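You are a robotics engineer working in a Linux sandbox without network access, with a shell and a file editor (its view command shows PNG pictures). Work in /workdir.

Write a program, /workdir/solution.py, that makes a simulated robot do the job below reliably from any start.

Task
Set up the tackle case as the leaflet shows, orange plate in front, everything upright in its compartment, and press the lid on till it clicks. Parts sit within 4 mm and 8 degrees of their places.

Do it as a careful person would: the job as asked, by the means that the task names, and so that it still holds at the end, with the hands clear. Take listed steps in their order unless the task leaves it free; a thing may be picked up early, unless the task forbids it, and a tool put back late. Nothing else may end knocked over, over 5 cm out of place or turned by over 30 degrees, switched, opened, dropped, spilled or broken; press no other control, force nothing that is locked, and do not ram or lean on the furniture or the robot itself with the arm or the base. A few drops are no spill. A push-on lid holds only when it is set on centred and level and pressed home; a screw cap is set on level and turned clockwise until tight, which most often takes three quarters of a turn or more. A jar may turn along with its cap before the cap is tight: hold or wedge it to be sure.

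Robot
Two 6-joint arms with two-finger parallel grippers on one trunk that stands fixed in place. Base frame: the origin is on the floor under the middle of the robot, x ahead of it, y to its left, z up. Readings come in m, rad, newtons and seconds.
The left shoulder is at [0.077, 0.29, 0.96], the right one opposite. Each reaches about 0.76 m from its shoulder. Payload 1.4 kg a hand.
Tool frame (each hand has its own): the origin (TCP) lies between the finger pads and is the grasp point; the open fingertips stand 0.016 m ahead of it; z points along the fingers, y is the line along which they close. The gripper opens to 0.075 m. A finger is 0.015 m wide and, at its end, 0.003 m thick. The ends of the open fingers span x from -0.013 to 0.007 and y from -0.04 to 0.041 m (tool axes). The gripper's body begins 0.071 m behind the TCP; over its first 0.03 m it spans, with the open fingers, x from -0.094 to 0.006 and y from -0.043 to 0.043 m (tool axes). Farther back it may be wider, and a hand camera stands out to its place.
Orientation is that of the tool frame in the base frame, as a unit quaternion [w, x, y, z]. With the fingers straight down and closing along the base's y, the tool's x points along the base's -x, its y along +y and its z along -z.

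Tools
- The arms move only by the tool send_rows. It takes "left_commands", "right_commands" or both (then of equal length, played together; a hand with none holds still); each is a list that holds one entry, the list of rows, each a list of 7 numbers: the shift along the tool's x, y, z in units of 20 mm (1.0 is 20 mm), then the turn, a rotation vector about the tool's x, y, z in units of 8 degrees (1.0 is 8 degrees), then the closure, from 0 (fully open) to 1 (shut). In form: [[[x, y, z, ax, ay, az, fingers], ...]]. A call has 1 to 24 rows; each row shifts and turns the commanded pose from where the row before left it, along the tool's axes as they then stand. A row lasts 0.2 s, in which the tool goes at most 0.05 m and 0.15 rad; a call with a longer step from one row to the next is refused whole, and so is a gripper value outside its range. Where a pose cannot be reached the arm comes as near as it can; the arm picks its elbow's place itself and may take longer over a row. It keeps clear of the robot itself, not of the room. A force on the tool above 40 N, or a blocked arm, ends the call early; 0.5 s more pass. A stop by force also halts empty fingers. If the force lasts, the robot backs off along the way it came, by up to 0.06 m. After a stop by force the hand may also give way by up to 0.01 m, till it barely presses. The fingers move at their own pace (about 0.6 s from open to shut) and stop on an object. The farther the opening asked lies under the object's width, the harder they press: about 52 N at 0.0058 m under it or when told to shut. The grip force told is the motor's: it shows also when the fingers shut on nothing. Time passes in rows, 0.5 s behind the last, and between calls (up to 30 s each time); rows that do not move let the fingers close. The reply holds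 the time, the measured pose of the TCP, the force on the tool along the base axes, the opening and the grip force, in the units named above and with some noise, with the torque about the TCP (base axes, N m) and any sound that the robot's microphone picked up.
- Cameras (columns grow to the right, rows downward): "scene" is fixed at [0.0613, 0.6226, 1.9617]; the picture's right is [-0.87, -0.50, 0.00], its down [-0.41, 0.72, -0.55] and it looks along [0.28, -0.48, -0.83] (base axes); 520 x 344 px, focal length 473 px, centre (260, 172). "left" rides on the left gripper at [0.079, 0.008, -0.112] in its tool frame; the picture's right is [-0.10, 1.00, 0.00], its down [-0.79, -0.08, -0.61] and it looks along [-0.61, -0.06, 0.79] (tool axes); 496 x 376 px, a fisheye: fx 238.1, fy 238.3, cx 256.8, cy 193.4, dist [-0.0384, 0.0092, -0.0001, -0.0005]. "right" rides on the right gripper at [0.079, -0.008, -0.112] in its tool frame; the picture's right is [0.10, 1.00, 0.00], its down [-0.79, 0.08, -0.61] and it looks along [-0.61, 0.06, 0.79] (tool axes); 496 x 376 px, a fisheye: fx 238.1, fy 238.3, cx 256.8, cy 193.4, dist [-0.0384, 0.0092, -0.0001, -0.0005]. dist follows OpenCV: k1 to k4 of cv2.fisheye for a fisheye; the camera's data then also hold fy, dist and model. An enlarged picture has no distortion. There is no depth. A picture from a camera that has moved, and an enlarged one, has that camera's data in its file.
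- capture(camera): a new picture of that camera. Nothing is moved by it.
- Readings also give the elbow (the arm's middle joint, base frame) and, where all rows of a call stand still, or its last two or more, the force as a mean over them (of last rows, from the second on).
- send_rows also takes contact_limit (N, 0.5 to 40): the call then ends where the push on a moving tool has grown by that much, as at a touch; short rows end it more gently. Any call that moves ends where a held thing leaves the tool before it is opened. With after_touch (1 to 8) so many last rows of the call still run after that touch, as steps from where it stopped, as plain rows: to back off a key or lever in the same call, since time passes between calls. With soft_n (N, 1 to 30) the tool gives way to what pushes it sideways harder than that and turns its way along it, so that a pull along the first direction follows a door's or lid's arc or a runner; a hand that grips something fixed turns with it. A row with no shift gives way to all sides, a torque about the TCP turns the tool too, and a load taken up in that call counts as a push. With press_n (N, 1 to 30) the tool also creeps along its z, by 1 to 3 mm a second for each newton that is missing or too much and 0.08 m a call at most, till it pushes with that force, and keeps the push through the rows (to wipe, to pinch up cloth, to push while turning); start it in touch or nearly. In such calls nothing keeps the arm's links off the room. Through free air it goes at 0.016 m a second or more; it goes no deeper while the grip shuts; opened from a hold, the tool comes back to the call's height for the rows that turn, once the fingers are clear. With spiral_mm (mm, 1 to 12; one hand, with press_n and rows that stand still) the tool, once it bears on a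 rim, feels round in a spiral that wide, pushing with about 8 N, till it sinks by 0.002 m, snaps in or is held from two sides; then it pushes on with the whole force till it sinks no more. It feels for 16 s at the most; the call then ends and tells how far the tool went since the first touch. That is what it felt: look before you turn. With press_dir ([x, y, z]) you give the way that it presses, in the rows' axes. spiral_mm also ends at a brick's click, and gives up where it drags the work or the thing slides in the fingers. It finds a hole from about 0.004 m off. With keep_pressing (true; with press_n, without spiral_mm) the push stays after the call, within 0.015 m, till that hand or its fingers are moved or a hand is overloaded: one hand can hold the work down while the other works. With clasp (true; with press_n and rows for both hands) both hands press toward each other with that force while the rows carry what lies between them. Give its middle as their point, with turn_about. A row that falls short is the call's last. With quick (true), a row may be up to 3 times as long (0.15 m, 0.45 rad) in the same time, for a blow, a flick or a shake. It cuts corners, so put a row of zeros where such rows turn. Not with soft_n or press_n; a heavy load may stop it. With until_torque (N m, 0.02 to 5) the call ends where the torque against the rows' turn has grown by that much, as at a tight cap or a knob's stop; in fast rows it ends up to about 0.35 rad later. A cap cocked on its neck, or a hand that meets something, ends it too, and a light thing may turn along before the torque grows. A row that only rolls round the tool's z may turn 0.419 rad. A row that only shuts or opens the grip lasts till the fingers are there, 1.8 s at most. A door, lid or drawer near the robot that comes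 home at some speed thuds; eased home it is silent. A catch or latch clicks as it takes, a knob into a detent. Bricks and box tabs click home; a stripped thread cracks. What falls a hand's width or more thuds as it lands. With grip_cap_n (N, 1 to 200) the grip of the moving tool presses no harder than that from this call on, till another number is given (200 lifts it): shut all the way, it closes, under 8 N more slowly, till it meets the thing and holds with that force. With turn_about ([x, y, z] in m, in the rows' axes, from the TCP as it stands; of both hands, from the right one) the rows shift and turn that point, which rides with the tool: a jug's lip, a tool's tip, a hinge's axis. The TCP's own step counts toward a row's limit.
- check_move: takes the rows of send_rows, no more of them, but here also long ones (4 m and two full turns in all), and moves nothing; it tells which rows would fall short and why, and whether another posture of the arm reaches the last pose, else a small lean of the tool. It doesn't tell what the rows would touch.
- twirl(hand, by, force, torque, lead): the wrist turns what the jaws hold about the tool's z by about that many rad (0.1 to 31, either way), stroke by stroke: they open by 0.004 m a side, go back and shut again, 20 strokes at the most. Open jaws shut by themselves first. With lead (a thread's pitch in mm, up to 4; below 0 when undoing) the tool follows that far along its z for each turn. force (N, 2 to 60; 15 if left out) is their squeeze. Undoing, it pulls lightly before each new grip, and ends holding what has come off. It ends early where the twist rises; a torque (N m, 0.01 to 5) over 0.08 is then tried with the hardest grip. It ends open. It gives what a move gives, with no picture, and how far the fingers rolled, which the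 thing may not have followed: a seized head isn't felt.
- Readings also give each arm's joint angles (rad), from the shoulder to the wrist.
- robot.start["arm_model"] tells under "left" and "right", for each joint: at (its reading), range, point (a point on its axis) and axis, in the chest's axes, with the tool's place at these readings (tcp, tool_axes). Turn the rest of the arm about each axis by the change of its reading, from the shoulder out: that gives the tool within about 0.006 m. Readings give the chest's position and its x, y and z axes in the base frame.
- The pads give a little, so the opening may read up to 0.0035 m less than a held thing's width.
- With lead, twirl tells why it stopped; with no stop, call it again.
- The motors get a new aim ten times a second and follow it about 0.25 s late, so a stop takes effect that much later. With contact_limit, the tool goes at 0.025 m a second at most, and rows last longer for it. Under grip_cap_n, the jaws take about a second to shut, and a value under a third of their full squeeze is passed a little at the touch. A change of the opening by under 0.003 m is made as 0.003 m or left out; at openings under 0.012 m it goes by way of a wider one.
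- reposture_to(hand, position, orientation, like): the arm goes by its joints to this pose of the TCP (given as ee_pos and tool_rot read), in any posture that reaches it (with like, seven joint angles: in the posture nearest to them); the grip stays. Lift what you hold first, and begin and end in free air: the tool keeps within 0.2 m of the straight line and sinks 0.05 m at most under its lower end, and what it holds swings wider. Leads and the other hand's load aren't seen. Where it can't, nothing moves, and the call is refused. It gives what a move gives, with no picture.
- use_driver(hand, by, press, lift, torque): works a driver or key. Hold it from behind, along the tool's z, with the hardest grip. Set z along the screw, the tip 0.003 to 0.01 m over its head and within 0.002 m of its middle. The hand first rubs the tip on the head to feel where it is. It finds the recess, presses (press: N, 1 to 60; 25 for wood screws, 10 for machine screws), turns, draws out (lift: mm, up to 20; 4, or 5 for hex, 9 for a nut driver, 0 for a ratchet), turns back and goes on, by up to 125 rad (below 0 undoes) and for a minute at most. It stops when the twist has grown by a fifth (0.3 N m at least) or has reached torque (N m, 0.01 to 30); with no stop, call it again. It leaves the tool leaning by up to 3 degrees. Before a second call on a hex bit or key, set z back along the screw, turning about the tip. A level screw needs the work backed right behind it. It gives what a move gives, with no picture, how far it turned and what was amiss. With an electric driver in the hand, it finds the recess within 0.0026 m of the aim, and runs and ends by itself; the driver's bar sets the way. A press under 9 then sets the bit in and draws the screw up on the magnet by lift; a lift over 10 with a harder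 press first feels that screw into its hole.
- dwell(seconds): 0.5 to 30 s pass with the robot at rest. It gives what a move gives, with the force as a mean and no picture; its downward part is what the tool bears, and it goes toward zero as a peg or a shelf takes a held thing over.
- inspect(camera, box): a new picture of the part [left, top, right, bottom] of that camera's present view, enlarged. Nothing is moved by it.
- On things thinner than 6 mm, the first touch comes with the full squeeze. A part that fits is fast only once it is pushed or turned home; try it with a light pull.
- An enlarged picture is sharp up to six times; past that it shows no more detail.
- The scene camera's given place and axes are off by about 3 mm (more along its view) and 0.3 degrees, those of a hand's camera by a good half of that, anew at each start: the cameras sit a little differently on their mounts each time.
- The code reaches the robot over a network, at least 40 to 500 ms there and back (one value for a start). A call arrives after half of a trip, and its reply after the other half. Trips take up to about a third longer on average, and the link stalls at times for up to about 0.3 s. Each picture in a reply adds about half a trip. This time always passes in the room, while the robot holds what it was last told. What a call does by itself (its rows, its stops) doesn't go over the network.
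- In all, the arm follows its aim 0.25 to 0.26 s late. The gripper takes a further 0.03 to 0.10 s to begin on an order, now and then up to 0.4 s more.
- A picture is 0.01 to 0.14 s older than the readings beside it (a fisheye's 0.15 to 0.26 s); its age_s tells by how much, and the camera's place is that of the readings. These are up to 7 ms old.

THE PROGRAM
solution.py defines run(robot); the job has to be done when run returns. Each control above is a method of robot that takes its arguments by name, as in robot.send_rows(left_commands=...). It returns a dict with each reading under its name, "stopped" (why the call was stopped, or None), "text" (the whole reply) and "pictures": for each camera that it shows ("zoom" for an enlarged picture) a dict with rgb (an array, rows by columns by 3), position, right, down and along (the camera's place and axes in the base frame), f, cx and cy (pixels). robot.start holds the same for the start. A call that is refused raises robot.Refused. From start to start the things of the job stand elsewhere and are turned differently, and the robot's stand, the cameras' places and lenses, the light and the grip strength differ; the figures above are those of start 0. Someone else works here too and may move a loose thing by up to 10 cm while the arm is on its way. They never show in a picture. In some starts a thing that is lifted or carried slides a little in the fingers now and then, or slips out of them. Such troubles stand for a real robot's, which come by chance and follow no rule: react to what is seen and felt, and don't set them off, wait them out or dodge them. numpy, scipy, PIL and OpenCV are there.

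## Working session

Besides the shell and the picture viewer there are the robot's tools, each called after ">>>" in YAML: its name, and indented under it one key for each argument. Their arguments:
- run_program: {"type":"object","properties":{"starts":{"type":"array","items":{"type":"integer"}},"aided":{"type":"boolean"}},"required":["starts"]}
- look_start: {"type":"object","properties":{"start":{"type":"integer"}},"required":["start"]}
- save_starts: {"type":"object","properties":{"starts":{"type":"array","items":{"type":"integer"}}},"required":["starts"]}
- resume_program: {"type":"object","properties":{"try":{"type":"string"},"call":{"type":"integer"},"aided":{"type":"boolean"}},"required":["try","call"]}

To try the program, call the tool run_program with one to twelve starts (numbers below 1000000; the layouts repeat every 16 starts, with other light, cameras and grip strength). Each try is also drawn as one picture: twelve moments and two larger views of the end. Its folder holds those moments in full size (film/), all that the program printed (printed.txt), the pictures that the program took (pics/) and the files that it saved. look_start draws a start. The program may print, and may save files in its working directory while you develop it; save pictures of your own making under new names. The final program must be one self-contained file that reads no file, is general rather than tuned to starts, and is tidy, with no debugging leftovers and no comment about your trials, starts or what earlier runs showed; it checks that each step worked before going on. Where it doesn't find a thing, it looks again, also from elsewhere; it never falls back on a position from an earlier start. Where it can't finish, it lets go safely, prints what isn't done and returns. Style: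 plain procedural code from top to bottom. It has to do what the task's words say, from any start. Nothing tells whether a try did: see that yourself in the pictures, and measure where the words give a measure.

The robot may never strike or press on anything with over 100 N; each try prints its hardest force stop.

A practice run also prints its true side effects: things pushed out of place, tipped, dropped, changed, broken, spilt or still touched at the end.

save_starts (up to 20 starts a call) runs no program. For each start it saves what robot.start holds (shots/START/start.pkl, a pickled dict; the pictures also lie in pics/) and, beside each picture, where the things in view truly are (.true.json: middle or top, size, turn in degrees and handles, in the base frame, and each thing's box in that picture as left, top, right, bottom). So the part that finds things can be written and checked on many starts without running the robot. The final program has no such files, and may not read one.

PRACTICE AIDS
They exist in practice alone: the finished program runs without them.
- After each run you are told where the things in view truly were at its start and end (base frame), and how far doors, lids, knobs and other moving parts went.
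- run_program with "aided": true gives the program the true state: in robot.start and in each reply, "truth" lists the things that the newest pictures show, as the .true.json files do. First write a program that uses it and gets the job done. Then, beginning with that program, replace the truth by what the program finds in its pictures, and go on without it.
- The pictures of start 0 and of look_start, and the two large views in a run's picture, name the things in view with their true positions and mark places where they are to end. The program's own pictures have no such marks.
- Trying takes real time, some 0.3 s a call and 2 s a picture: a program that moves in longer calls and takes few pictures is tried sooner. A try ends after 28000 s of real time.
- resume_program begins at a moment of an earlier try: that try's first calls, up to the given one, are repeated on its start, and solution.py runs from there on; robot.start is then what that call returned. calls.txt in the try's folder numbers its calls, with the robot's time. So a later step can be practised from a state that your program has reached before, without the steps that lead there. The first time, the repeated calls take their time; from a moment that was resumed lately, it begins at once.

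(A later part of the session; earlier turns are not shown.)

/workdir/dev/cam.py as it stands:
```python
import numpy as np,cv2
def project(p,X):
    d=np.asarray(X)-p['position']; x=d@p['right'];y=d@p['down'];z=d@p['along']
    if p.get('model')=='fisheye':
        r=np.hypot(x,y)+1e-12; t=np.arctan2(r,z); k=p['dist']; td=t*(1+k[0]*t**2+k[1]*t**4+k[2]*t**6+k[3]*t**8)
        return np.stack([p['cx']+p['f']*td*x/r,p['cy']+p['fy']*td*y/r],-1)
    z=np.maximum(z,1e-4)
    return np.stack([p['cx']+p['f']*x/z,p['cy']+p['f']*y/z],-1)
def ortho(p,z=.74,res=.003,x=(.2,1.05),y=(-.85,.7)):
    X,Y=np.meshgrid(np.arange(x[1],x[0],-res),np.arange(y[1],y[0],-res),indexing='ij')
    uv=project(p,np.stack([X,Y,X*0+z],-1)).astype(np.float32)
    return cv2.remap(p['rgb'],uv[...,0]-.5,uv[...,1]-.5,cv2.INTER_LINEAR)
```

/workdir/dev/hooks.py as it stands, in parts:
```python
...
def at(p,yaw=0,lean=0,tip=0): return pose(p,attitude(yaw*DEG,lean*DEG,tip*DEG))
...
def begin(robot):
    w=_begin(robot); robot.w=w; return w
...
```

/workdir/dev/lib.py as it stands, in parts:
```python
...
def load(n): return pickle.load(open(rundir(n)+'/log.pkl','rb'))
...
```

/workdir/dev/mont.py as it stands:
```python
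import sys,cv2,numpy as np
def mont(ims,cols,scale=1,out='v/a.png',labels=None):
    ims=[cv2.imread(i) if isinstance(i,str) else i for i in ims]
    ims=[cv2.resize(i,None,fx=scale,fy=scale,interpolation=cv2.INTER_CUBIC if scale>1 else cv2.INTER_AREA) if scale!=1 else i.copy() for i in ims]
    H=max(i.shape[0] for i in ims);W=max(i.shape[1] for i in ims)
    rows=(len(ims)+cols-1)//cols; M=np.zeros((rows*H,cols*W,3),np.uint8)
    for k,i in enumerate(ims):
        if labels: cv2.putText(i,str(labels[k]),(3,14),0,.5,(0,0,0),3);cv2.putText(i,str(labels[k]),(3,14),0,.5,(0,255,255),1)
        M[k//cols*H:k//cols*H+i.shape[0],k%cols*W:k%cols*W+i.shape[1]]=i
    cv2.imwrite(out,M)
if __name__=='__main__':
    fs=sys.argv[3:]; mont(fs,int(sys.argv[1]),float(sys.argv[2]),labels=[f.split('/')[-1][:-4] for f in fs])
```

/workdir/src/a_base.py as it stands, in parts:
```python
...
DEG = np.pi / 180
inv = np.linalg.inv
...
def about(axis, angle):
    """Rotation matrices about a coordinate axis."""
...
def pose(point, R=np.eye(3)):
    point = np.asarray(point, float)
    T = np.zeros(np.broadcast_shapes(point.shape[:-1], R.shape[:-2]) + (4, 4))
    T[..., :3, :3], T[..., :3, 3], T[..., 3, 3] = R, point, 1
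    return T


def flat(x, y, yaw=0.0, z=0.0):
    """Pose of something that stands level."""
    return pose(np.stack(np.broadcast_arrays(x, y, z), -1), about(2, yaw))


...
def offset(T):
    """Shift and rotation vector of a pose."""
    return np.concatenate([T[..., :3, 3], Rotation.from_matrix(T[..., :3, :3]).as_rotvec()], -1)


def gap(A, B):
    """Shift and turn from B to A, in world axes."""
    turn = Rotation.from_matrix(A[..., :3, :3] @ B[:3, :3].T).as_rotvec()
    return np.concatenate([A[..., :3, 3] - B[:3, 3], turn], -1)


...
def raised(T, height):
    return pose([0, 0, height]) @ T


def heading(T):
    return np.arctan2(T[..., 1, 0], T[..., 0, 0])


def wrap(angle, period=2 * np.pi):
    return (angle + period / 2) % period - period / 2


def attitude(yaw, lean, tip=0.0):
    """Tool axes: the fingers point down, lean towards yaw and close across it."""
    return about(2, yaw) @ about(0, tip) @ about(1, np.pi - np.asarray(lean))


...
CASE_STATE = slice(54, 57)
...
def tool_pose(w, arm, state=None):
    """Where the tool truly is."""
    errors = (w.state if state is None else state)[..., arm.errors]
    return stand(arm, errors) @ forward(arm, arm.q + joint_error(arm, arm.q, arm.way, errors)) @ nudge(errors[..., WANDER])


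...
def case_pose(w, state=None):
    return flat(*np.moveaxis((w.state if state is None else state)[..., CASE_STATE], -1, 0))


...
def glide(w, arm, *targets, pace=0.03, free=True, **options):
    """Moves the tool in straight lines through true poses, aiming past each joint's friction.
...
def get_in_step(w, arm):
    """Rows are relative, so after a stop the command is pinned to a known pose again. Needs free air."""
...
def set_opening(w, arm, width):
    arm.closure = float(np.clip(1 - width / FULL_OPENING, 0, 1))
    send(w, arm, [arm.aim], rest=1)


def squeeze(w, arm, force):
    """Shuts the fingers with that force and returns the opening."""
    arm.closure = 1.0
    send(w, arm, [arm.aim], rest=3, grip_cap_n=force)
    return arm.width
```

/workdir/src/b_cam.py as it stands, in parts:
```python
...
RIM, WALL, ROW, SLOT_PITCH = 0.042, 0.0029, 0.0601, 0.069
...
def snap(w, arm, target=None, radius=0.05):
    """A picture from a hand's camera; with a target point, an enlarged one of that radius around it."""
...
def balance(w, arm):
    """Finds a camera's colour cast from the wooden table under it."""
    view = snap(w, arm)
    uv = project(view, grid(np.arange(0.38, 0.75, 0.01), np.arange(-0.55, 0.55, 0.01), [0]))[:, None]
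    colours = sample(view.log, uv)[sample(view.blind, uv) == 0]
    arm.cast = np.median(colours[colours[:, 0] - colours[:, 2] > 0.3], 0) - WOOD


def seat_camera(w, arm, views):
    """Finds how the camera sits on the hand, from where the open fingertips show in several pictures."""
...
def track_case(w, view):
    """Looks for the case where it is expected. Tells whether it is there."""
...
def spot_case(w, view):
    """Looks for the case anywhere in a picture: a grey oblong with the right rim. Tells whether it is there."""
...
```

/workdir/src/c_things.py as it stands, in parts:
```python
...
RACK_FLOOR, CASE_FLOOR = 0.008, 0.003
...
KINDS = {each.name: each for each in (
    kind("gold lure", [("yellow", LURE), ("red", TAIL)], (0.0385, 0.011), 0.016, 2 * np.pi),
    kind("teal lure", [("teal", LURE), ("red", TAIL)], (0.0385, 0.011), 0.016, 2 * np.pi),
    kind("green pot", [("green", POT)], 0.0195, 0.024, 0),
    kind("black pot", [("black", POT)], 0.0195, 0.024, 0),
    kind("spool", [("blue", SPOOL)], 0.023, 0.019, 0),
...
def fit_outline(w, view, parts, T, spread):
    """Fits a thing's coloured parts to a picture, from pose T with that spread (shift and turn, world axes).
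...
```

```bash
cd /workdir && cat src/c_things.py; cat dev/hooks.py dev/lib.py dev/mk.sh dev/x1.py
```

```text
# ---------------------------------------------------------------- things

POT = turned((0.0185, 0), (0.0195, 0.017), (0.0195, 0.024))
SPOOL = turned((0.023, 0.017), (0.023, 0.019))
BOBBER = turned((0.0135, 0.012), (0.0135, 0.021), (0.005, 0.028))
WEIGHT = turned((0.009, 0), (0.0122, 0.004), (0.013, 0.009), (0.011, 0.016), (0.005, 0.025))
LURE = mirrored((0, 0.014), (-0.023, 0.004), (-0.003, 0.011), (0.02, 0.011), (0.0385, 0.004))
TAIL = mirrored((0, 0.005), (-0.0385, 0.01), (-0.024, 0.003))
DIVIDER = block([-0.0285, 0.0285], [-0.001, 0.001], [0, 0.036])
RACKED_DIVIDER = block([-0.0285, 0.0285], [-0.001, 0.001], [0.012, 0.036])
HANDLE = block([-0.006, 0.006], [-0.035, 0.035], [0.003, 0.018])
RACK_FLOOR, CASE_FLOOR = 0.008, 0.003


def kind(name, parts, half, height, symmetry, level=0.0):
    """A sort of thing: its coloured convex parts, half its footprint, its height, the turn after which
    it looks the same (0 if round), and the height at which it stands before it is packed."""
    return SimpleNamespace(name=name, parts=parts, half=np.broadcast_to(half, 2), height=height,
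                           symmetry=symmetry, level=level)


KINDS = {each.name: each for each in (
    kind("gold lure", [("yellow", LURE), ("red", TAIL)], (0.0385, 0.011), 0.016, 2 * np.pi),
    kind("teal lure", [("teal", LURE), ("red", TAIL)], (0.0385, 0.011), 0.016, 2 * np.pi),
    kind("green pot", [("green", POT)], 0.0195, 0.024, 0),
    kind("black pot", [("black", POT)], 0.0195, 0.024, 0),
    kind("spool", [("blue", SPOOL)], 0.023, 0.019, 0),
    kind("red bobber", [("red", BOBBER)], 0.0135, 0.035, 0),
    kind("yellow bobber", [("yellow", BOBBER)], 0.0135, 0.035, 0),
    kind("pink weight", [("pink", WEIGHT)], 0.013, 0.03, 0),
    kind("purple weight", [("purple", WEIGHT)], 0.013, 0.03, 0),
    kind("divider", [("orange", RACKED_DIVIDER)], (0.0285, 0.001), 0.036, np.pi, RACK_FLOOR),
    kind("lid", [("orange", HANDLE)], (0.095, 0.143), 0.018, np.pi))}


def silhouette(view, points):
    """The corners of a convex point set that make its outline in a picture, in order."""
    seen = apply(inv(view.pose), points)
    plane = (seen[:, :2] / np.maximum(seen[:, 2:], 1e-3)).astype(np.float32)
    return points[cv2.convexHull(plane, returnPoints=False)[:, 0]]


def outline(view, points):
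    """Points spread along a silhouette, their pixels, and the outward normals there."""
    ring = silhouette(view, points)
    sides = np.roll(ring, -1, 0) - ring
    lengths = norm(project(view, ring + sides) - project(view, ring), axis=1)
    counts = np.ceil(lengths / max(lengths.sum() / 70, 1) + 1e-6).astype(int)
    side = np.repeat(np.arange(len(ring)), counts)
    points = ring[side] + sides[side] * np.concatenate([(np.arange(n) + 0.5) / n for n in counts])[:, None]
    uv = project(view, points)
    normal = (project(view, points + 0.01 * sides[side]) - uv)[:, ::-1] * [1, -1]
    return points, uv, normal / (norm(normal, axis=1, keepdims=True) + 1e-12)


def behind_wall(w, view, points):
    """Which points the walls and dividers of the case hide from the camera."""
    eye, points = apply(inv(case_pose(w)), view.pose[None, :3, 3])[0], apply(inv(case_pose(w)), points)
    at_rim = points + (eye - points) * np.clip((RIM - points[:, 2:]) / max(eye[2] - points[:, 2].min(), 1e-3), 0, 1)
    cells = [np.where((np.abs(p[:, :2]) < CASE_HALF).all(1), 10 + np.rint(p[:, 0] / ROW), 0) for p in (points, at_rim)]
    return cells[0] != cells[1]


def edge_misses(w, view, parts, T, reach):
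    """Looks across the outline of a thing at pose T for the place where its colour ends.

    Returns the misses (pixels), how much each counts, how a nudge about the thing's origin (world axes)
    moves each point, and the share of the outline that is in view.
    """
    found, steps = [], np.linspace(-reach, reach, 33)
    for colour, shape in parts:
        points, uv, normal = outline(view, apply(T, shape))
        seen = (sample(view.blind, uv[:, None])[:, 0] == 0) & ~behind_wall(w, view, points)
        others = [apply(T, other) for _, other in parts if other is not shape]
        if others:
            seen &= sample(cover(view, others, 1), uv[:, None])[:, 0] == 0
        rates = np.stack([((project(view, points + 1e-5 * e) - uv) * normal).sum(1) for e in np.eye(3)], 1) / 1e-5
        inner, outer = [np.tanh(4 * sample(tint(view, colour), uv[:, None] + normal[:, None] * (steps + shift)[:, None]))
                        for shift in np.array([-1, 1]) * max(reach / 12, 1)]
        drop = np.where(sample(view.blind, uv[:, None] + normal[:, None] * steps[:, None]) > 0, 0, inner - outer)
        peak = np.argmax(drop * (1 - 0.5 * (steps / reach) ** 2), 1)
        weight = np.maximum(drop, 0) ** 2 * (np.abs(steps - steps[peak][:, None]) <= max(reach / 12, 1)) + 1e-9
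        trust = np.clip(drop[np.arange(len(uv)), peak] / 0.5, 0, 1) ** 2
        found.append(np.c_[weight @ steps / weight.sum(1), trust, rates, np.cross(points - T[:3, 3], rates), seen])
    found = np.vstack(found)
    seen = found[:, -1] > 0
    return found[seen, 0], found[seen, 1], found[seen, 2:8], seen.mean()


def fit_outline(w, view, parts, T, spread):
    """Fits a thing's coloured parts to a picture, from pose T with that spread (shift and turn, world axes).

    Returns the pose, the share of the visible outline that agrees, and the share that is in view.
    """
    scale = view.lens["f"] / norm(T[:3, 3] - view.pose[:3, 3])
    first = float(np.clip(2.5 * scale * max(spread[:2]), 4, 60))
    prior, start = np.diag(1 / (np.array(spread) + 1e-5) ** 2), T
    for reach in np.geomspace(first, max(2.0, 0.0012 * scale), 5):
        miss, trust, J, in_view = edge_misses(w, view, parts, T, reach)
        step = np.zeros(6)
        for _ in range(4):
            weight = trust / (1 + ((miss - J @ step) / (0.3 * reach)) ** 2) / (0.5 * reach) ** 2
            step = np.linalg.solve(J.T @ (J * weight[:, None]) + prior, J.T @ (weight * miss) - prior @ gap(T, start))
        T = pose(T[:3, 3] + step[:3], nudge(step)[:3, :3] @ T[:3, :3])
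    agrees = (np.abs(miss - J @ step) < 0.8 + 0.0003 * scale) & (trust > 0.2)
    return T, agrees.sum() / max(len(agrees), 1), in_view


def blob_shape(moments):
    """Middle and covariance of a patch of pixels."""
    area = moments["m00"] + 1e-9
    spread = np.array([[moments["mu20"], moments["mu11"]], [moments["mu11"], moments["mu02"]]]) / area
    return np.array([moments["m10"], moments["m01"]]) / area, spread + 0.5 * np.eye(2)


def guess_poses(view, sort, middle, spread, level):
    """Poses of a thing whose main part would make such a patch, the likeliest first."""
    shape = sort.parts[0][1]
    point = on_level(view, middle, level + (shape[:, 2].min() + shape[:, 2].max()) / 2)
    guesses = []
    for yaw in np.arange(0, sort.symmetry or 0.01, 7.5 * DEG):
        T = flat(*(point - about(2, yaw) @ shape.mean(0))[:2], yaw, level)
        model = blob_shape(cv2.moments(project(view, silhouette(view, apply(T, shape))).astype(np.float32)))
        guesses.append((norm(np.log(np.linalg.eigvals(inv(model[1]) @ spread).real)), yaw, T))
    guesses.sort(key=lambda guess: guess[0])
    opposite = [guess for guess in guesses if abs(wrap(guess[1] - guesses[0][1])) > 150 * DEG]
    return [T for unlike, _, T in guesses[:1] + opposite[:1] if unlike < 1.2]


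def filled(view, parts, T):
    """The least share of a part's visible inside that has the part's colour."""
    shares = []
    for colour, shape in parts:
        ring = project(view, silhouette(view, apply(T, shape)))
        uv = np.linspace(ring, ring.mean(0), 6)[1:-1].astype(np.float32)
        seen = sample(view.blind, uv) == 0
        shares.append(np.mean(sample(tint(view, colour), uv)[seen] > 0) if seen.any() else 0.5)
    return min(shares[0], 0.4 + min(shares))


def in_case(w, T, margin=0.0):
    return bool((np.abs((inv(case_pose(w)) @ T)[:2, 3]) < CASE_HALF + margin).all())


def spot(w, view, sort):
    """Sightings of things of a sort that stand on the table or in the case."""
    colour = sort.parts[0][0]
    mask = ((tint(view, colour) > 0) & (view.blind == 0)).astype(np.uint8)
    _, labels, boxes, _ = cv2.connectedComponentsWithStats(mask)
    found = []
    for label in np.flatnonzero(boxes[1:, 4] > 20) + 1:
        hull = cv2.convexHull(np.argwhere(labels == label)[:, ::-1].astype(np.float32) + 0.5)
        middle, spread = blob_shape(cv2.moments(hull))
        point = on_level(view, middle, 0.015)
        distance = norm(point - view.pose[:3, 3])
        if not (0.24 < point[0] < 0.86 and abs(point[1]) < 0.75 and distance < 2.6 * view.pose[2, 3] + 0.05):
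            continue
        if colour == "orange" and in_case(w, pose(point), 0.025):
            continue
        for T in guess_poses(view, sort, middle, spread, CASE_FLOOR if in_case(w, pose(point)) else sort.level):
            T, agrees, in_view = fit_outline(w, view, sort.parts, T, [0.003, 0.003, 0.001, 0, 0, 0.15 * (sort.symmetry > 0)])
            fill = filled(view, sort.parts, T)
            if agrees > 0.6 and in_view > 0.45 and fill > 0.55:
                doubt = distance ** 2 / (view.pose[2, 3] * view.lens["f"] * (agrees * in_view) ** 2)
                found.append(SimpleNamespace(sort=sort, pose=T, doubt=doubt, merit=agrees * fill * len(sort.parts), dbg=(agrees, in_view, fill)))
    return found


def spot_all(w, view):
    """Sightings of all sorts; of those that share a place, the best one."""
    kept = []
    for seen in sorted((seen for sort in KINDS.values() for seen in spot(w, view, sort)), key=lambda s: -s.merit):
        if all(norm(gap(seen.pose, other.pose)[:2]) > 0.02 for other in kept):
            kept.append(seen)
    return kept




# ================= dev hooks
import pickle, time, traceback
np.set_printoptions(precision=3,suppress=True,linewidth=220)
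class Tap:
    def __init__(s,robot): s.r=robot; s.start=robot.start; s.Refused=robot.Refused; s.log=[]; s.w=None; s.truth=robot.start.get('truth'); s.npic=0
    def __getattr__(s,name):
        def f(**k):
            r=getattr(s.r,name)(**k); r2=dict(r)
            if r.get('pictures'):
                s.npic+=1; r2['pictures']={c:{**p,'rgb':cv2.imencode('.png',p['rgb'])[1]} for c,p in r['pictures'].items()}
            if 'truth' in r: s.truth=r['truth']
            if r.get('stopped'): print('STOP',len(s.log),r['stopped'])
            w=s.w
            s.log.append((name,k,r2,None if w is None else dict(state=w.state.copy(),**({'spread':w.spread.copy()} if r.get('pictures') else {}),arms=[{k:getattr(a,k) for k in('q','aim','way','width','cast','closure')} for a in w.arms]))); return r
        return f
    def save(s): pickle.dump((s.start,s.log),open('log.pkl','wb'))
def at(p,yaw=0,lean=0,tip=0): return pose(p,attitude(yaw*DEG,lean*DEG,tip*DEG))
_begin=begin
def begin(robot):
    w=_begin(robot); robot.w=w; return w
_run=globals().get('run')
def run(robot):
    t=Tap(robot)
    try: (globals().get('exp') or _run)(t)
    except Exception: print(traceback.format_exc()[-1500:])
    finally: t.save()
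import sys,glob,pickle,json,time
sys.path.insert(0,'/workdir/dev')
for _f in sorted(glob.glob('/workdir/src/[a-z]_*.py')): exec(compile(open(_f).read(),_f,'exec'))
from mont import mont
np.set_printoptions(precision=3,suppress=True,linewidth=220)
def rundir(n): return glob.glob(f'/workdir/runs/{int(n):03d}_*')[0]
def load(n): return pickle.load(open(rundir(n)+'/log.pkl','rb'))
def world_at(st,entry):
    w=begin(SimpleNamespace(start=st)); s=entry[3]; w.state=s['state'].copy() if len(s['state'])==57 else w.state
    for a,d in zip(w.arms,s['arms']): a.__dict__.update(d)
    if 'spread' in s: w.spread=s['spread'].astype(float)
    return w
def view_at(st,entry):
    w=world_at(st,entry); p=dict(list(entry[2]['pictures'].values())[0]); p['rgb']=cv2.imdecode(p['rgb'],1)
    arm=w.arms[entry[1]['camera']=='right']
    w.robot=SimpleNamespace(capture=lambda **k:{'pictures':{arm.hand:p}},inspect=lambda **k:{'pictures':{'zoom':p}})
    return w,snap(w,arm,None if entry[0]=='capture' else np.array([.5,0,0]))
def pics(log): return [i for i,e in enumerate(log) if e[0] in('capture','inspect')]
def bgr(v): return v.rgb[...,::-1].copy()
def dots(im,uv,c=(0,0,255),r=0):
    for u,v in np.asarray(uv).reshape(-1,2):
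        if abs(u)<5000 and abs(v)<5000: cv2.circle(im,(int(u),int(v)),r,c,-1)
    return im
def logs(n): return [(int(d.split('start')[1]),*pickle.load(open(d+'/log.pkl','rb'))) for d in sorted(glob.glob(f'/workdir/runs/{int(n):03d}_*'))]
def truth(s): return json.load(open(glob.glob(f'/workdir/shots/{s%16}/pics/*scene*.true.json')[0]))['things']

def replay(w,entry):
    """view of a logged picture inside an existing world w"""
    p=dict(list(entry[2]['pictures'].values())[0]); p['rgb']=cv2.imdecode(p['rgb'],1); h=int(entry[1]['camera']=='right'); arm=w.arms[h]; d=entry[3]['arms'][h]
    note_posture(w,arm,d['q'],forward(arm,d['q'])); arm.way=d['way']; arm.width=d['width']
    w.robot=SimpleNamespace(capture=lambda **k:{'pictures':{arm.hand:p}},inspect=lambda **k:{'pictures':{'zoom':p}})
    return snap(w,arm,None if entry[0]=='capture' else np.array([.5,0,0]))
#!/bin/sh
cd /workdir; cat src/[a-z]_*.py dev/hooks.py "$@" > solution.py; python3 -c "import ast;ast.parse(open('solution.py').read())"
def exp(robot):
    w=begin(robot); L,R=w.arms; w.state[CASE_STATE]=[.55,-.05,0]
    for a in w.arms: get_in_step(w,a); glide(w,a,at([.30,.42*a.side,.24],10*a.side,12))
    for a in (R,L):
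        s=a.side; out=[]
        glide(w,a,at([.46,.08*s,.25],-25*s,17)); v=snap(w,a); out.append(int(spot_case(w,v)))
        for yaw,lean,h,dx,dy in((-50*s,22,.17,-.06,.05),(15*s,25,.16,-.08,0),(-20*s,40,.2,0,.04)):
            P=w.state[CASE_STATE]; T=at([min(P[0]+dx,.48 if lean<30 else .56),np.clip(P[1]*s+dy,0,1)*s,h],yaw,lean); glide(w,a,T); T0=tool_pose(w,a); v=snap(w,a); ok=track_case(w,v)
            out.append(int(norm(gap(tool_pose(w,a),T0)[:3])*1000) if ok else -1)
        if s<0: snap(w,a,np.array([P[0]+.27,P[1]-.05,.08]),.2)
        for p in (([.34,.10*s,.22],-28*s,12),([.48,.36*s,.26],0,17),([.30,.40*s,.24],5*s,12)):
            glide(w,a,at(*p)); v=snap(w,a); T0=tool_pose(w,a); ok=track_case(w,v); out.append(int(norm(gap(tool_pose(w,a),T0)[:3])*1000) if ok else -1)
        snap(w,a,apply(tool_pose(w,a),np.array([[0,0,.016]]))[0],.05)
        print(out,w.state[CASE_STATE],end=' ')
```

View /workdir/start0/pics/000_scene.png

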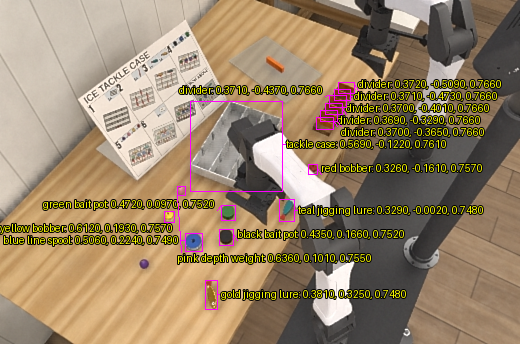

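View /workdir/runs/012_start0/pics/051_zoom.png

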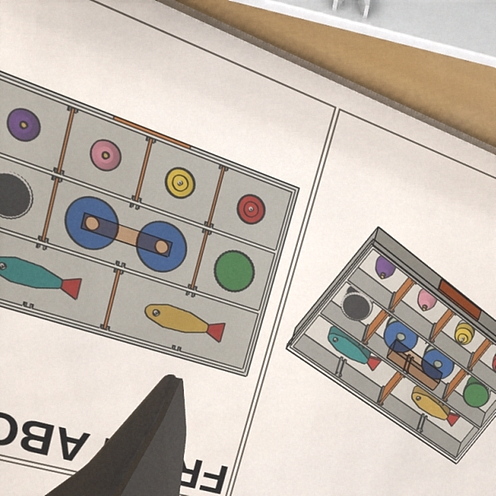

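```bash
cd /workdir && cat dev/lay.py dev/mont.py dev/d1.py; python3 -c "
import json,glob
t=json.load(open(glob.glob('shots/0/pics/*scene*.true.json')[0]))
print(t.keys())
for x in t['things']: print({k:v for k,v in x.items() if k!='box'})
"; ls runs | tr '\n' ' '; ls runs/014_start32/pics | tr '\n' ' '
```

```text
import sys;sys.path.insert(0,'dev')
from cam import *; from mont import mont
import pickle,json,glob
ims=[]
for s in range(16):
    st=pickle.load(open(f'shots/{s}/start.pkl','rb')); p=st['pictures']['scene']
    im=ortho(p,.745,.003,(.2,.95),(-.8,.6))[...,::-1].copy()
    f=lambda x,y:(int((.6-y)/.003),int((.95-x)/.003))
    T=json.load(open(glob.glob(f'shots/{s}/pics/*scene*.true.json')[0]))['things']
    for t in T:
        c=np.array(t['centre'][:2]);a=np.radians(t['yaw']);R=np.array([[np.cos(a),-np.sin(a)],[np.sin(a),np.cos(a)]])
        if abs(t['size'][0]-t['size'][1])<.002: cv2.circle(im,f(*c),int(t['size'][0]/.006),(255,0,255),1)
        else: cv2.polylines(im,[np.array([f(*(c+R@(np.array(k)*t['size'][:2])/2)) for k in((1,1),(1,-1),(-1,-1),(-1,1))])],True,(255,0,255),1)
    for y in(-.3,.3):
        for r in(.48,.58): cv2.circle(im,f(.06,y),int(r/.003),(0,255,0) if y<0 else (255,128,0),1)
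    ims.append(im)
mont(ims,4,1,labels=list(range(16)))
import sys,cv2,numpy as np
def mont(ims,cols,scale=1,out='v/a.png',labels=None):
    ims=[cv2.imread(i) if isinstance(i,str) else i for i in ims]
    ims=[cv2.resize(i,None,fx=scale,fy=scale,interpolation=cv2.INTER_CUBIC if scale>1 else cv2.INTER_AREA) if scale!=1 else i.copy() for i in ims]
    H=max(i.shape[0] for i in ims);W=max(i.shape[1] for i in ims)
    rows=(len(ims)+cols-1)//cols; M=np.zeros((rows*H,cols*W,3),np.uint8)
    for k,i in enumerate(ims):
        if labels: cv2.putText(i,str(labels[k]),(3,14),0,.5,(0,0,0),3);cv2.putText(i,str(labels[k]),(3,14),0,.5,(0,255,255),1)
        M[k//cols*H:k//cols*H+i.shape[0],k%cols*W:k%cols*W+i.shape[1]]=i
    cv2.imwrite(out,M)
if __name__=='__main__':
    fs=sys.argv[3:]; mont(fs,int(sys.argv[1]),float(sys.argv[2]),labels=[f.split('/')[-1][:-4] for f in fs])
from lib import *
NM={'gold jigging lure':'gold lure','teal jigging lure':'teal lure','green bait pot':'green pot','black bait pot':'black pot','blue line spool':'spool','pink depth weight':'pink weight'}
allinn=[];bad=[];ims=[];E={}
for s,st,log in logs(14):
    w=begin(SimpleNamespace(start=st)); w.state[CASE_STATE]=[.55,-.05,0]; T=truth(s); seen=[]; 
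    for a in w.arms[::-1]:
        idx=[i for i in pics(log) if log[i][0]=='capture' and log[i][1]['camera']==a.hand]; vs=[]; inn=[]
        replay(w,log[idx[0]]); balance(w,a)
        for k,i in enumerate(idx):
            v=replay(w,log[i]); T0=tool_pose(w,a); C0=case_pose(w); ok=spot_case(w,v) if k==0 else track_case(w,v); vs.append(v); inn.append(norm((inv(C0)@T0-inv(case_pose(w))@tool_pose(w,a))[:3,3])*1000 if ok else np.nan)
            if k==3: seat_camera(w,a,vs)
            if k>=4 or k==0: seen.append(i)
        allinn.append(inn)
    D=np.array(T[0]['centre'][:2])-w.state[CASE_STATE][:2]; got=np.zeros(len(T),int); extra=[]
    for i in seen:
        v=replay(w,log[i]); im=bgr(v); wrong=0
        for x in spot_all(w,v):
            d=[norm(x.pose[:2,3]+D-t['centre'][:2]) if NM.get(t['name'],t['name'])==x.sort.name else 9 for t in T]; k=np.argmin(d)
            if d[k]<.015: got[k]+=1; E.setdefault(x.sort.name,[]).append([d[k]*1000,*x.dbg,wrap(heading(x.pose)/DEG-T[k]['yaw']-90*(x.sort.name=='divider'),x.sort.symmetry/DEG or 1e-9)])
            else:
                extra.append(x)
                if x.sort.name not in('lid','purple weight'): wrong=1; print('  false',s,i,x.sort.name,x.pose[:2,3],np.round(x.dbg,2))
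        if wrong: ims.append(im)
    print(s,got[1:],[(n,np.round([x.pose[:2,3] for x in extra if x.sort.name==n],2).tolist()) for n in('lid','purple weight')])
print(np.sqrt(np.nanmean(np.array(allinn)**2,0)))
for n,e in E.items(): e=np.array(e); print(n,len(e),e.mean(0).round(2),e.std(0).round(2))
if ims: mont(ims[:9],3)
dict_keys(['time_s', 'things'])
{'name': 'tackle case', 'centre': [0.569, -0.122, 0.761], 'size': [0.28, 0.189, 0.042], 'yaw': -84.0, 'tilt': 0, 'foot_top_z': [0.74, 0.782]}
{'name': 'divider', 'centre': [0.369, -0.329, 0.766], 'size': [0.002, 0.057, 0.036], 'yaw': -89.0, 'tilt': 0, 'foot_top_z': [0.748, 0.784]}
{'name': 'divider', 'centre': [0.37, -0.365, 0.766], 'size': [0.002, 0.057, 0.036], 'yaw': -89.0, 'tilt': 0, 'foot_top_z': [0.748, 0.784]}
{'name': 'divider', 'centre': [0.37, -0.401, 0.766], 'size': [0.002, 0.057, 0.036], 'yaw': -89.0, 'tilt': 0, 'foot_top_z': [0.748, 0.784]}
{'name': 'divider', 'centre': [0.371, -0.437, 0.766], 'size': [0.002, 0.057, 0.036], 'yaw': -89.0, 'tilt': 0, 'foot_top_z': [0.748, 0.784]}
{'name': 'divider', 'centre': [0.371, -0.473, 0.766], 'size': [0.002, 0.057, 0.036], 'yaw': -89.0, 'tilt': 0, 'foot_top_z': [0.748, 0.784]}
{'name': 'divider', 'centre': [0.372, -0.509, 0.766], 'size': [0.002, 0.057, 0.036], 'yaw': -89.0, 'tilt': 0, 'foot_top_z': [0.748, 0.784]}
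{'name': 'gold jigging lure', 'centre': [0.381, 0.325, 0.748], 'size': [0.077, 0.022, 0.016], 'yaw': 135.0, 'tilt': 0, 'foot_top_z': [0.74, 0.756]}
{'name': 'teal jigging lure', 'centre': [0.329, -0.002, 0.748], 'size': [0.077, 0.022, 0.016], 'yaw': -88.0, 'tilt': 0, 'foot_top_z': [0.74, 0.756]}
{'name': 'green bait pot', 'centre': [0.472, 0.097, 0.752], 'size': [0.039, 0.039, 0.024], 'yaw': 74.0, 'tilt': 0, 'foot_top_z': [0.74, 0.764]}
{'name': 'blue line spool', 'centre': [0.506, 0.224, 0.749], 'size': [0.046, 0.046, 0.019], 'yaw': 178.0, 'tilt': 0, 'foot_top_z': [0.74, 0.759]}
{'name': 'blue line spool', 'centre': [0.414, -0.159, 0.749], 'size': [0.046, 0.046, 0.019], 'yaw': -84.0, 'tilt': 0, 'foot_top_z': [0.74, 0.759]}
{'name': 'black bait pot', 'centre': [0.435, 0.166, 0.752], 'size': [0.039, 0.039, 0.024], 'yaw': -60.0, 'tilt': 0, 'foot_top_z': [0.74, 0.764]}
{'name': 'red bobber', 'centre': [0.326, -0.161, 0.757], 'size': [0.027, 0.027, 0.035], 'yaw': -110.0, 'tilt': 0, 'foot_top_z': [0.74, 0.775]}
{'name': 'yellow bobber', 'centre': [0.612, 0.193, 0.757], 'size': [0.027, 0.027, 0.035], 'yaw': 51.0, 'tilt': 0, 'foot_top_z': [0.74, 0.775]}
{'name': 'pink depth weight', 'centre': [0.636, 0.101, 0.755], 'size': [0.026, 0.026, 0.03], 'yaw': 165.0, 'tilt': 0, 'foot_top_z': [0.74, 0.77]}
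002_start1 003_start1 004_start9 005_start1 006_start1 007_start0 008_start0 009_start0 011_start4 012_start0 013_start17 014_start32 014_start33 014_start34 014_start35 014_start36 014_start37 014_start38 014_start39 014_start40 014_start41 014_start42 014_start43 000_left.json 000_left.png 000_right.json 000_right.png 000_scene.json 000_scene.png 007_right.json 007_right.png 010_right.json 010_right.png 012_right.json 012_right.png 015_right.json 015_right.png 016_zoom.json 016_zoom.png 019_right.json 019_right.png 021_right.json 021_right.png 024_right.json 024_right.png 025_zoom.json 025_zoom.png 028_left.json 028_left.png 030_left.json 030_left.png 033_left.json 033_left.png 035_left.json 035_left.png 038_left.json 038_left.png 040_left.json 040_left.png 043_left.json 043_left.png 044_zoom.json 044_zoom.png 
```

```bash
cd /workdir && cat >> dev/hooks.py <<'EOF'
def tru(robot,name): return [t for t in robot.truth if name in t['name']]
def rel(w,arm,T):
    "thing pose in case frame, mm/deg"
    o=offset(inv(case_pose(w))@T); return np.r_[o[:3]*1000,o[3:]/DEG].round(1)
def quick_cal(w,arms):
    w.state[CASE_STATE]=[.55,-.05,0]
    for a in w.arms: get_in_step(w,a); glide(w,a,at([.30,.42*a.side,.24],10*a.side,12))
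    for a in arms:
        s=a.side; glide(w,a,at([.46,.08*s,.25],-25*s,17)); balance(w,a); vs=[snap(w,a)]; ok=[spot_case(w,vs[0])]
        for yaw,lean,h,dx,dy in((-50*s,22,.17,-.06,.05),(15*s,25,.16,-.08,0),(-20*s,40,.2,0,.04)):
            P=w.state[CASE_STATE]; glide(w,a,at([min(P[0]+dx,.48 if lean<30 else .56),np.clip(P[1]*s+dy,0,1)*s,h],yaw,lean)); vs.append(snap(w,a)); ok.append(track_case(w,vs[-1]))
        seat_camera(w,a,vs); print('cal',ok,w.state[CASE_STATE])
        if a is not arms[-1]: glide(w,a,at([.30,.42*s,.24],10*s,12))
def last(robot): return robot.log[-1][2]
EOF
cat > dev/x2.py <<'EOF'
def exp(robot):
    D=[t for t in robot.start['truth'] if t['name']=='divider']; C=[t for t in robot.start['truth'] if 'case' in t['name']][0]
    w=begin(robot); L,R=w.arms; quick_cal(w,[R]); a=R; sh=w.state[CASE_STATE][:2]-C['centre'][:2]
    glide(w,a,at([.56,-.10,.2],-10,45)); track_case(w,snap(w,a)); snap(w,a,np.array([.80,-.17,.04]),.1)
    sort=KINDS['divider']; lean=18*DEG
    G=pose([0,0,.028],attitude(0,lean))@pose([0,0,-.008])
    for k,slot in enumerate((-1,0,1)):
        d=D[k]; T=flat(*(d['centre'][:2]+sh),wrap(d['yaw']*DEG+np.pi/2,np.pi),RACK_FLOOR)
        glide(w,a,raised(T@G,.08)); set_opening(w,a,.026)
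        for h in(.08,.03):
            glide(w,a,raised(T@G,h)); v=snap(w,a,T[:3,3]+[0,0,.025],.05); T,ag,iv=fit_outline(w,v,sort.parts,T,[.004,.004,.001,0,0,.05]); print('fit',T[:3,3],heading(T)/DEG,round(ag,2),round(iv,2))
        glide(w,a,T@G,pace=.012); print('at',gap(tool_pose(w,a),T@G)*1000); snap(w,a,T[:3,3]+[0,0,.025],.04)
        T0=tool_pose(w,a); print('width',squeeze(w,a,30)); H=inv(tool_pose(w,a))@T; print('moved',gap(tool_pose(w,a),T0)*1000)
        H=pose([0,0,-.008]); H=inv(G); H[:3,3]=(inv(tool_pose(w,a))@T)[:3,3]*[1,0,1]
        glide(w,a,raised(tool_pose(w,a),.06),pace=.012); snap(w,a,(tool_pose(w,a)@H)[:3,3]+[0,0,.018],.04)
        goal=lambda x,z,p: case_pose(w)@pose([-ROW+x,slot*.0686,z],about(1,p*DEG))@inv(H)
        glide(w,a,raised(goal(0,RIM,0),.04)); ok=track_case(w,snap(w,a))
        glide(w,a,goal(-.002,RIM+.007,3),pace=.012); ok2=track_case(w,snap(w,a)); print('hover',ok,ok2,rel(w,a,tool_pose(w,a)@H))
        glide(w,a,goal(-.002,RIM+.004,3),pace=.012); snap(w,a,(tool_pose(w,a)@H)[:3,3],.04)
        for x,z,p in((-.002,RIM-.002,3),(-.002,RIM-.008,3),(.002,RIM-.010,2),(.004,RIM-.012,0),(0,RIM-.02,0),(0,.003,0),(0,-.015,0)):
            glide(w,a,goal(x,z,p),pace=.006,free=False); r=last(robot); print((x,round(z,3),p),rel(w,a,tool_pose(w,a)@H),r['right_ft_force'],r.get('sound',''),[l for l in r['text'].split('\n') if 'lick' in l or 'hud' in l])
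            if p==0 and x>0: snap(w,a,(tool_pose(w,a)@H)[:3,3],.04)
        set_opening(w,a,.02); glide(w,a,raised(tool_pose(w,a),.06),pace=.012); track_case(w,snap(w,a)); snap(w,a,(case_pose(w)@[-ROW,slot*.0686,.03,1])[:3],.05)
        print([(t['centre'],t['tilt']) for t in tru(robot,'divider') if t['centre'][0]>.45],tru(robot,'case')[0]['centre'])
EOF
dev/mk.sh dev/x2.py; python3 -c "
import pickle;st,log=pickle.load(open('runs/012_start0/log.pkl','rb'));print(st.keys(), type(st.get('truth')), str(st.get('truth'))[:200])"
```

```text
dict_keys(['stopped', 'text', 'time', 'left_ee_pos', 'left_tool_rot', 'left_ft_force', 'left_ft_torque', 'left_gripper_width', 'left_finger_force', 'left_joint angles', 'left_elbow', 'right_ee_pos', 'right_tool_rot', 'right_ft_force', 'right_ft_torque', 'right_gripper_width', 'right_finger_force', 'right_joint angles', 'right_elbow', 'chest position', 'chest axes', 'truth', 'pictures', 'arm_model']) <class 'list'> [{'name': 'tackle case', 'centre': [0.569, -0.122, 0.761], 'size': [0.28, 0.189, 0.042], 'yaw': -84.0, 'tilt': 0, 'foot_top_z': [0.74, 0.782]}, {'name': 'divider', 'centre': [0.369, -0.329, 0.766], 's
```

>>> run_program:
  starts: [0]
  aided: true

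```text
start 0: the program ran to its end; ended at 185 s after 103 calls; force stops 0; side effects: none; picture: runs/015_start0/film.png
truly, at the start (base frame, m): tackle case middle [0.569, -0.122, 0.761], turned -84.0 degrees; divider middle [0.369, -0.329, 0.766], turned -89.0 degrees; divider middle [0.37, -0.365, 0.766], turned -89.0 degrees; divider middle [0.37, -0.401, 0.766], turned -89.0 degrees; divider middle [0.371, -0.437, 0.766], turned -89.0 degrees; divider middle [0.371, -0.473, 0.766], turned -89.0 degrees; divider middle [0.372, -0.509, 0.766], turned -89.0 degrees; gold jigging lure middle [0.381, 0.325, 0.748], turned 135.0 degrees; teal jigging lure middle [0.329, -0.002, 0.748], turned -88.0 degrees; green bait pot middle [0.472, 0.097, 0.752], turned 74.0 degrees; blue line spool middle [0.506, 0.224, 0.749], turned 178.0 degrees; blue line spool middle [0.414, -0.159, 0.749], turned -84.0 degrees; black bait pot middle [0.435, 0.166, 0.752], turned -60.0 degrees; red bobber middle [0.326, -0.161, 0.757], turned -110.0 degrees; yellow bobber middle [0.612, 0.193, 0.757], turned 51.0 degrees; pink depth weight middle [0.636, 0.101, 0.755], turned 165.0 degrees
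truly, at the end (base frame, m): tackle case middle [0.569, -0.122, 0.761], turned -84.0 degrees; divider middle [0.522, -0.232, 0.745], turned 7.0 degrees; divider middle [0.51, -0.128, 0.762], turned -84.0 degrees; divider middle [0.503, -0.06, 0.762], turned -84.0 degrees; divider middle [0.371, -0.436, 0.766], turned -89.0 degrees; divider middle [0.371, -0.472, 0.766], turned -89.0 degrees; divider middle [0.372, -0.508, 0.766], turned -89.0 degrees; gold jigging lure middle [0.381, 0.325, 0.748], turned 135.0 degrees; teal jigging lure middle [0.329, -0.002, 0.748], turned -88.0 degrees; green bait pot middle [0.472, 0.097, 0.752], turned 74.0 degrees; blue line spool middle [0.506, 0.224, 0.749], turned 178.0 degrees; blue line spool middle [0.414, -0.159, 0.749], turned -84.0 degrees; black bait pot middle [0.435, 0.166, 0.752], turned -60.0 degrees; red bobber middle [0.326, -0.161, 0.757], turned -110.0 degrees; yellow bobber middle [0.612, 0.193, 0.757], turned 51.0 degrees; pink depth weight middle [0.636, 0.101, 0.755], turned 165.0 degrees
width 0.0016
moved [ 0.109 -0.153 -0.4   -3.63   0.361  0.215]
hover True True [-61.4 -67.3  49.3  -0.    2.6   0.1]
(-0.002, 0.04, 3) [-61.6 -69.   41.6   0.    2.9   0.1] [2.0, 0.0, 3.4]  []
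(-0.002, 0.034, 3) [-61.4 -68.9  41.1  -0.2   3.    0.2] [0.9, -0.4, 5.4]  []
(0.002, 0.032, 2) [-55.6 -68.   39.9   0.1   1.4   0.2] [0.9, 0.2, 4.6]  []
(0.004, 0.03, 0) [-51.9 -67.9  39.5   0.1  -0.9   0. ] [3.4, 1.1, 3.1]  []
(0, 0.022, 0) [-51.  -68.   37.8   0.2  -1.7  -0. ] [1.5, -0.6, 9.7]  []
(0, 0.003, 0) [-47.  -67.3  35.9   0.1  -2.7   0.1] [-2.6, -0.4, 14.3]  []
(0, -0.015, 0) [-43.8 -66.9  34.2   0.2  -3.7  -0.1] [-7.1, -0.5, 20.9]  []
[([0.519, -0.202, 0.772], 90)] [0.569, -0.122, 0.761]
fit [ 0.359 -0.371  0.008] -0.11126727197815281 0.71 1.0
fit [ 0.359 -0.371  0.008] -0.02043518915537423 0.77 1.0
at [-0.009  0.202 -0.826  0.111 -0.516 -1.561]
width 0.0016
moved [-0.642  0.02  -1.09  -3.561  2.84   1.134]
hover True True [-62.1  -0.7  50.6  -0.1   2.7  -0.1]
(-0.002, 0.04, 3) [-62.8  -0.4  40.3  -0.1   3.2   0. ] [1.1, 0.7, 1.4]  []
(-0.002, 0.034, 3) [-62.9  -0.3  39.6  -0.1   3.2   0.1] [-4.6, -1.0, 3.4]  []
(0.002, 0.032, 2) [-62.   -0.8  39.4  -0.2   3.    0. ] [0.5, 0.8, 5.9]  []
(0.004, 0.03, 0) [-56.3   0.6  40.2   0.1   0.2   0. ] [3.4, 0.8, 2.6]  []
(0, 0.022, 0) [-58.9  -0.1  23.9   0.2  -0.3   0. ] [0.7, 0.7, 1.4]  []
(0, 0.003, 0) [-58.7   0.2   5.1   0.2  -0.3   0. ] [0.1, 0.0, 1.1]  []
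(0, -0.015, 0) [-58.3   0.2   1.9   0.2  -0.3   0. ] [-2.8, -1.7, 9.6]  []
[([0.522, -0.232, 0.745], 90), ([0.51, -0.128, 0.762], 0)] [0.569, -0.122, 0.761]
fit [ 0.358 -0.406  0.008] -0.19813564659814403 0.6 1.0
fit [ 0.358 -0.406  0.008] -0.1891877038185733 0.74 1.0
at [-1.552  0.658 -0.564  3.119  3.088 -1.912]
width 0.0016
moved [-0.261 -0.672 -0.539 -5.063  1.839 -2.994]
hover True True [-58.9  69.7  49.3   0.2   2.4  -0.2]
(-0.002, 0.04, 3) [-63.8  66.5  40.3  -0.3   3.5   0. ] [-5.1, -3.1, -0.6]  []
(-0.002, 0.034, 3) [-59.4  68.3  36.9   0.    2.6  -0. ] [0.4, -0.7, 1.7]  []
(0.002, 0.032, 2) [-58.5  68.3  31.6  -0.1   2.3  -0.1] [2.4, 0.9, 1.3]  []
(0.004, 0.03, 0) [-57.8  68.6  30.3   0.1   0.6   0.1] [5.1, 3.1, 0.0]  []
(0, 0.022, 0) [-58.4  69.2  25.5   0.3  -0.3   0.1] [4.5, 2.3, 0.2]  []
(0, 0.003, 0) [-59.   68.9   5.2   0.1  -0.2   0.1] [-0.1, -0.1, 1.6]  []
(0, -0.015, 0) [-58.6  68.8   1.7   0.1  -0.3   0.1] [-1.9, -1.5, 8.9]  []
[([0.522, -0.232, 0.745], 90), ([0.51, -0.128, 0.762], 0), ([0.503, -0.06, 0.762], 0)] [0.569, -0.122, 0.761]
```

```bash
cd /workdir && head -20 runs/015_start0/printed.txt; ls runs/015_start0/pics/*.png | xargs -n1 basename | tr '\n' ' '; cd runs/015_start0/pics; F=$(ls *zoom.png | sed -n 2,9p); cd /workdir; python3 dev/mont.py 4 0.7 $(for f in $F; do echo runs/015_start0/pics/$f; done)
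```

```text
cal [True, np.True_, np.True_, np.True_] [ 0.56  -0.128  0.096]
fit [ 0.355 -0.334  0.008] 0.43034354423096316 0.59 1.0
fit [ 0.353 -0.334  0.008] 0.5368894674108328 0.54 1.0
at [-0.678 -1.039  0.122 -2.429 -1.871  1.589]
width 0.0016
moved [ 0.109 -0.153 -0.4   -3.63   0.361  0.215]
hover True True [-61.4 -67.3  49.3  -0.    2.6   0.1]
(-0.002, 0.04, 3) [-61.6 -69.   41.6   0.    2.9   0.1] [2.0, 0.0, 3.4]  []
(-0.002, 0.034, 3) [-61.4 -68.9  41.1  -0.2   3.    0.2] [0.9, -0.4, 5.4]  []
(0.002, 0.032, 2) [-55.6 -68.   39.9   0.1   1.4   0.2] [0.9, 0.2, 4.6]  []
(0.004, 0.03, 0) [-51.9 -67.9  39.5   0.1  -0.9   0. ] [3.4, 1.1, 3.1]  []
(0, 0.022, 0) [-51.  -68.   37.8   0.2  -1.7  -0. ] [1.5, -0.6, 9.7]  []
(0, 0.003, 0) [-47.  -67.3  35.9   0.1  -2.7   0.1] [-2.6, -0.4, 14.3]  []
(0, -0.015, 0) [-43.8 -66.9  34.2   0.2  -3.7  -0.1] [-7.1, -0.5, 20.9]  []
[([0.519, -0.202, 0.772], 90)] [0.569, -0.122, 0.761]
fit [ 0.359 -0.371  0.008] -0.11126727197815281 0.71 1.0
fit [ 0.359 -0.371  0.008] -0.02043518915537423 0.77 1.0
at [-0.009  0.202 -0.826  0.111 -0.516 -1.561]
width 0.0016
moved [-0.642  0.02  -1.09  -3.561  2.84   1.134]
000_left.png 000_right.png 000_scene.png 008_right.png 009_right.png 011_right.png 014_right.png 016_right.png 019_right.png 020_zoom.png 025_zoom.png 028_zoom.png 030_zoom.png 034_zoom.png 037_right.png 039_right.png 041_zoom.png 048_zoom.png 056_right.png 057_zoom.png 063_zoom.png 065_zoom.png 068_zoom.png 072_zoom.png 074_right.png 077_right.png 079_zoom.png 085_zoom.png 093_right.png 094_zoom.png 099_zoom.png 101_zoom.png 103_zoom.png 107_zoom.png 110_right.png 112_right.png 114_zoom.png 120_zoom.png 127_right.png 128_zoom.png 
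```

View /workdir/v/a.png

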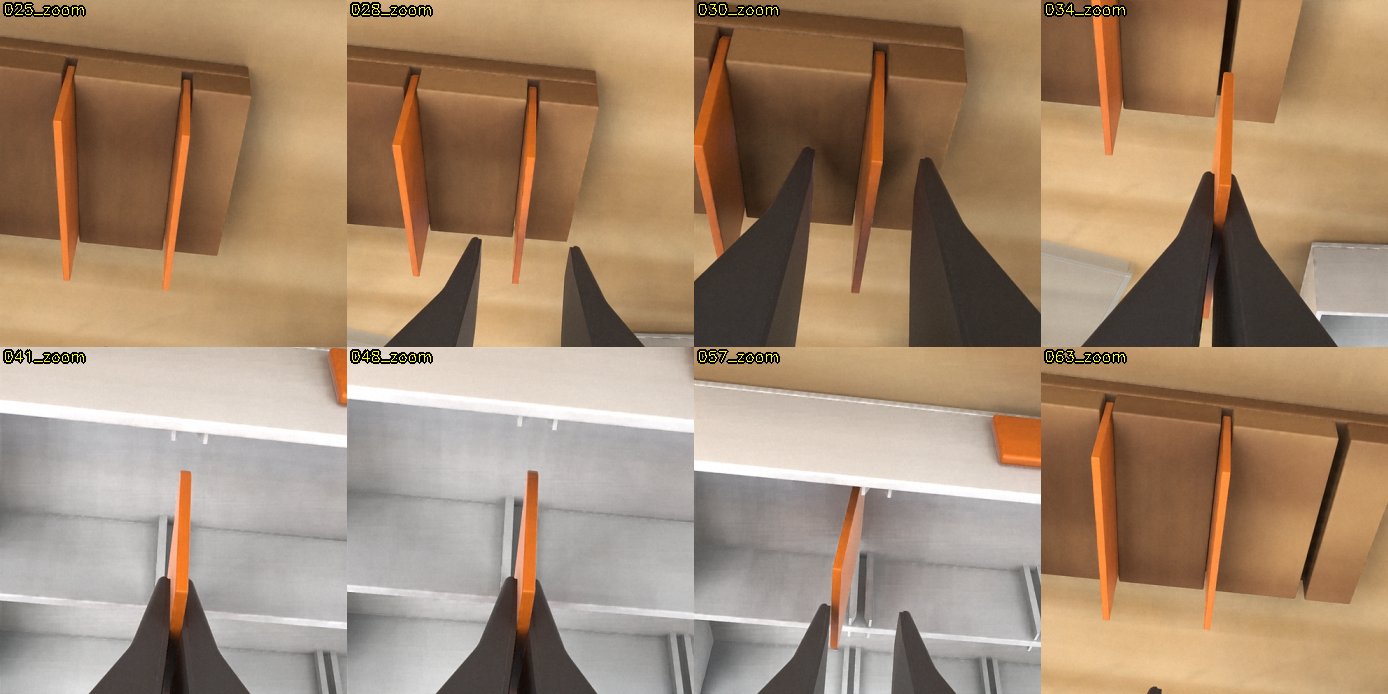

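```bash
cd /workdir
python3 dev/lay.py; cp v/a.png v/lay.png
cat > dev/x3.py <<'EOF'
def exp(robot):
    w=begin(robot); L,R=w.arms; quick_cal(w,[L,R]); a=R
    P=np.array([.64,-.50,.015])
    for p,yaw,lean in(([.50,-.46,.2],-15,20),([.58,-.48,.10],-15,35),([.52,-.36,.12],-60,35)):
        glide(w,a,at(p,yaw,lean)); snap(w,a); snap(w,a,P,.06)
    snap(w,a,P+[-.09,.1,0],.06)
    glide(w,a,at([.45,-.2,.22],0,20)); glide(w,a,at([.62,-.17,.16],0,48)); track_case(w,snap(w,a)); snap(w,a,np.array([.79,-.20,.05]),.1)
EOF
dev/mk.sh dev/x3.py
```

```text
(no output)
```

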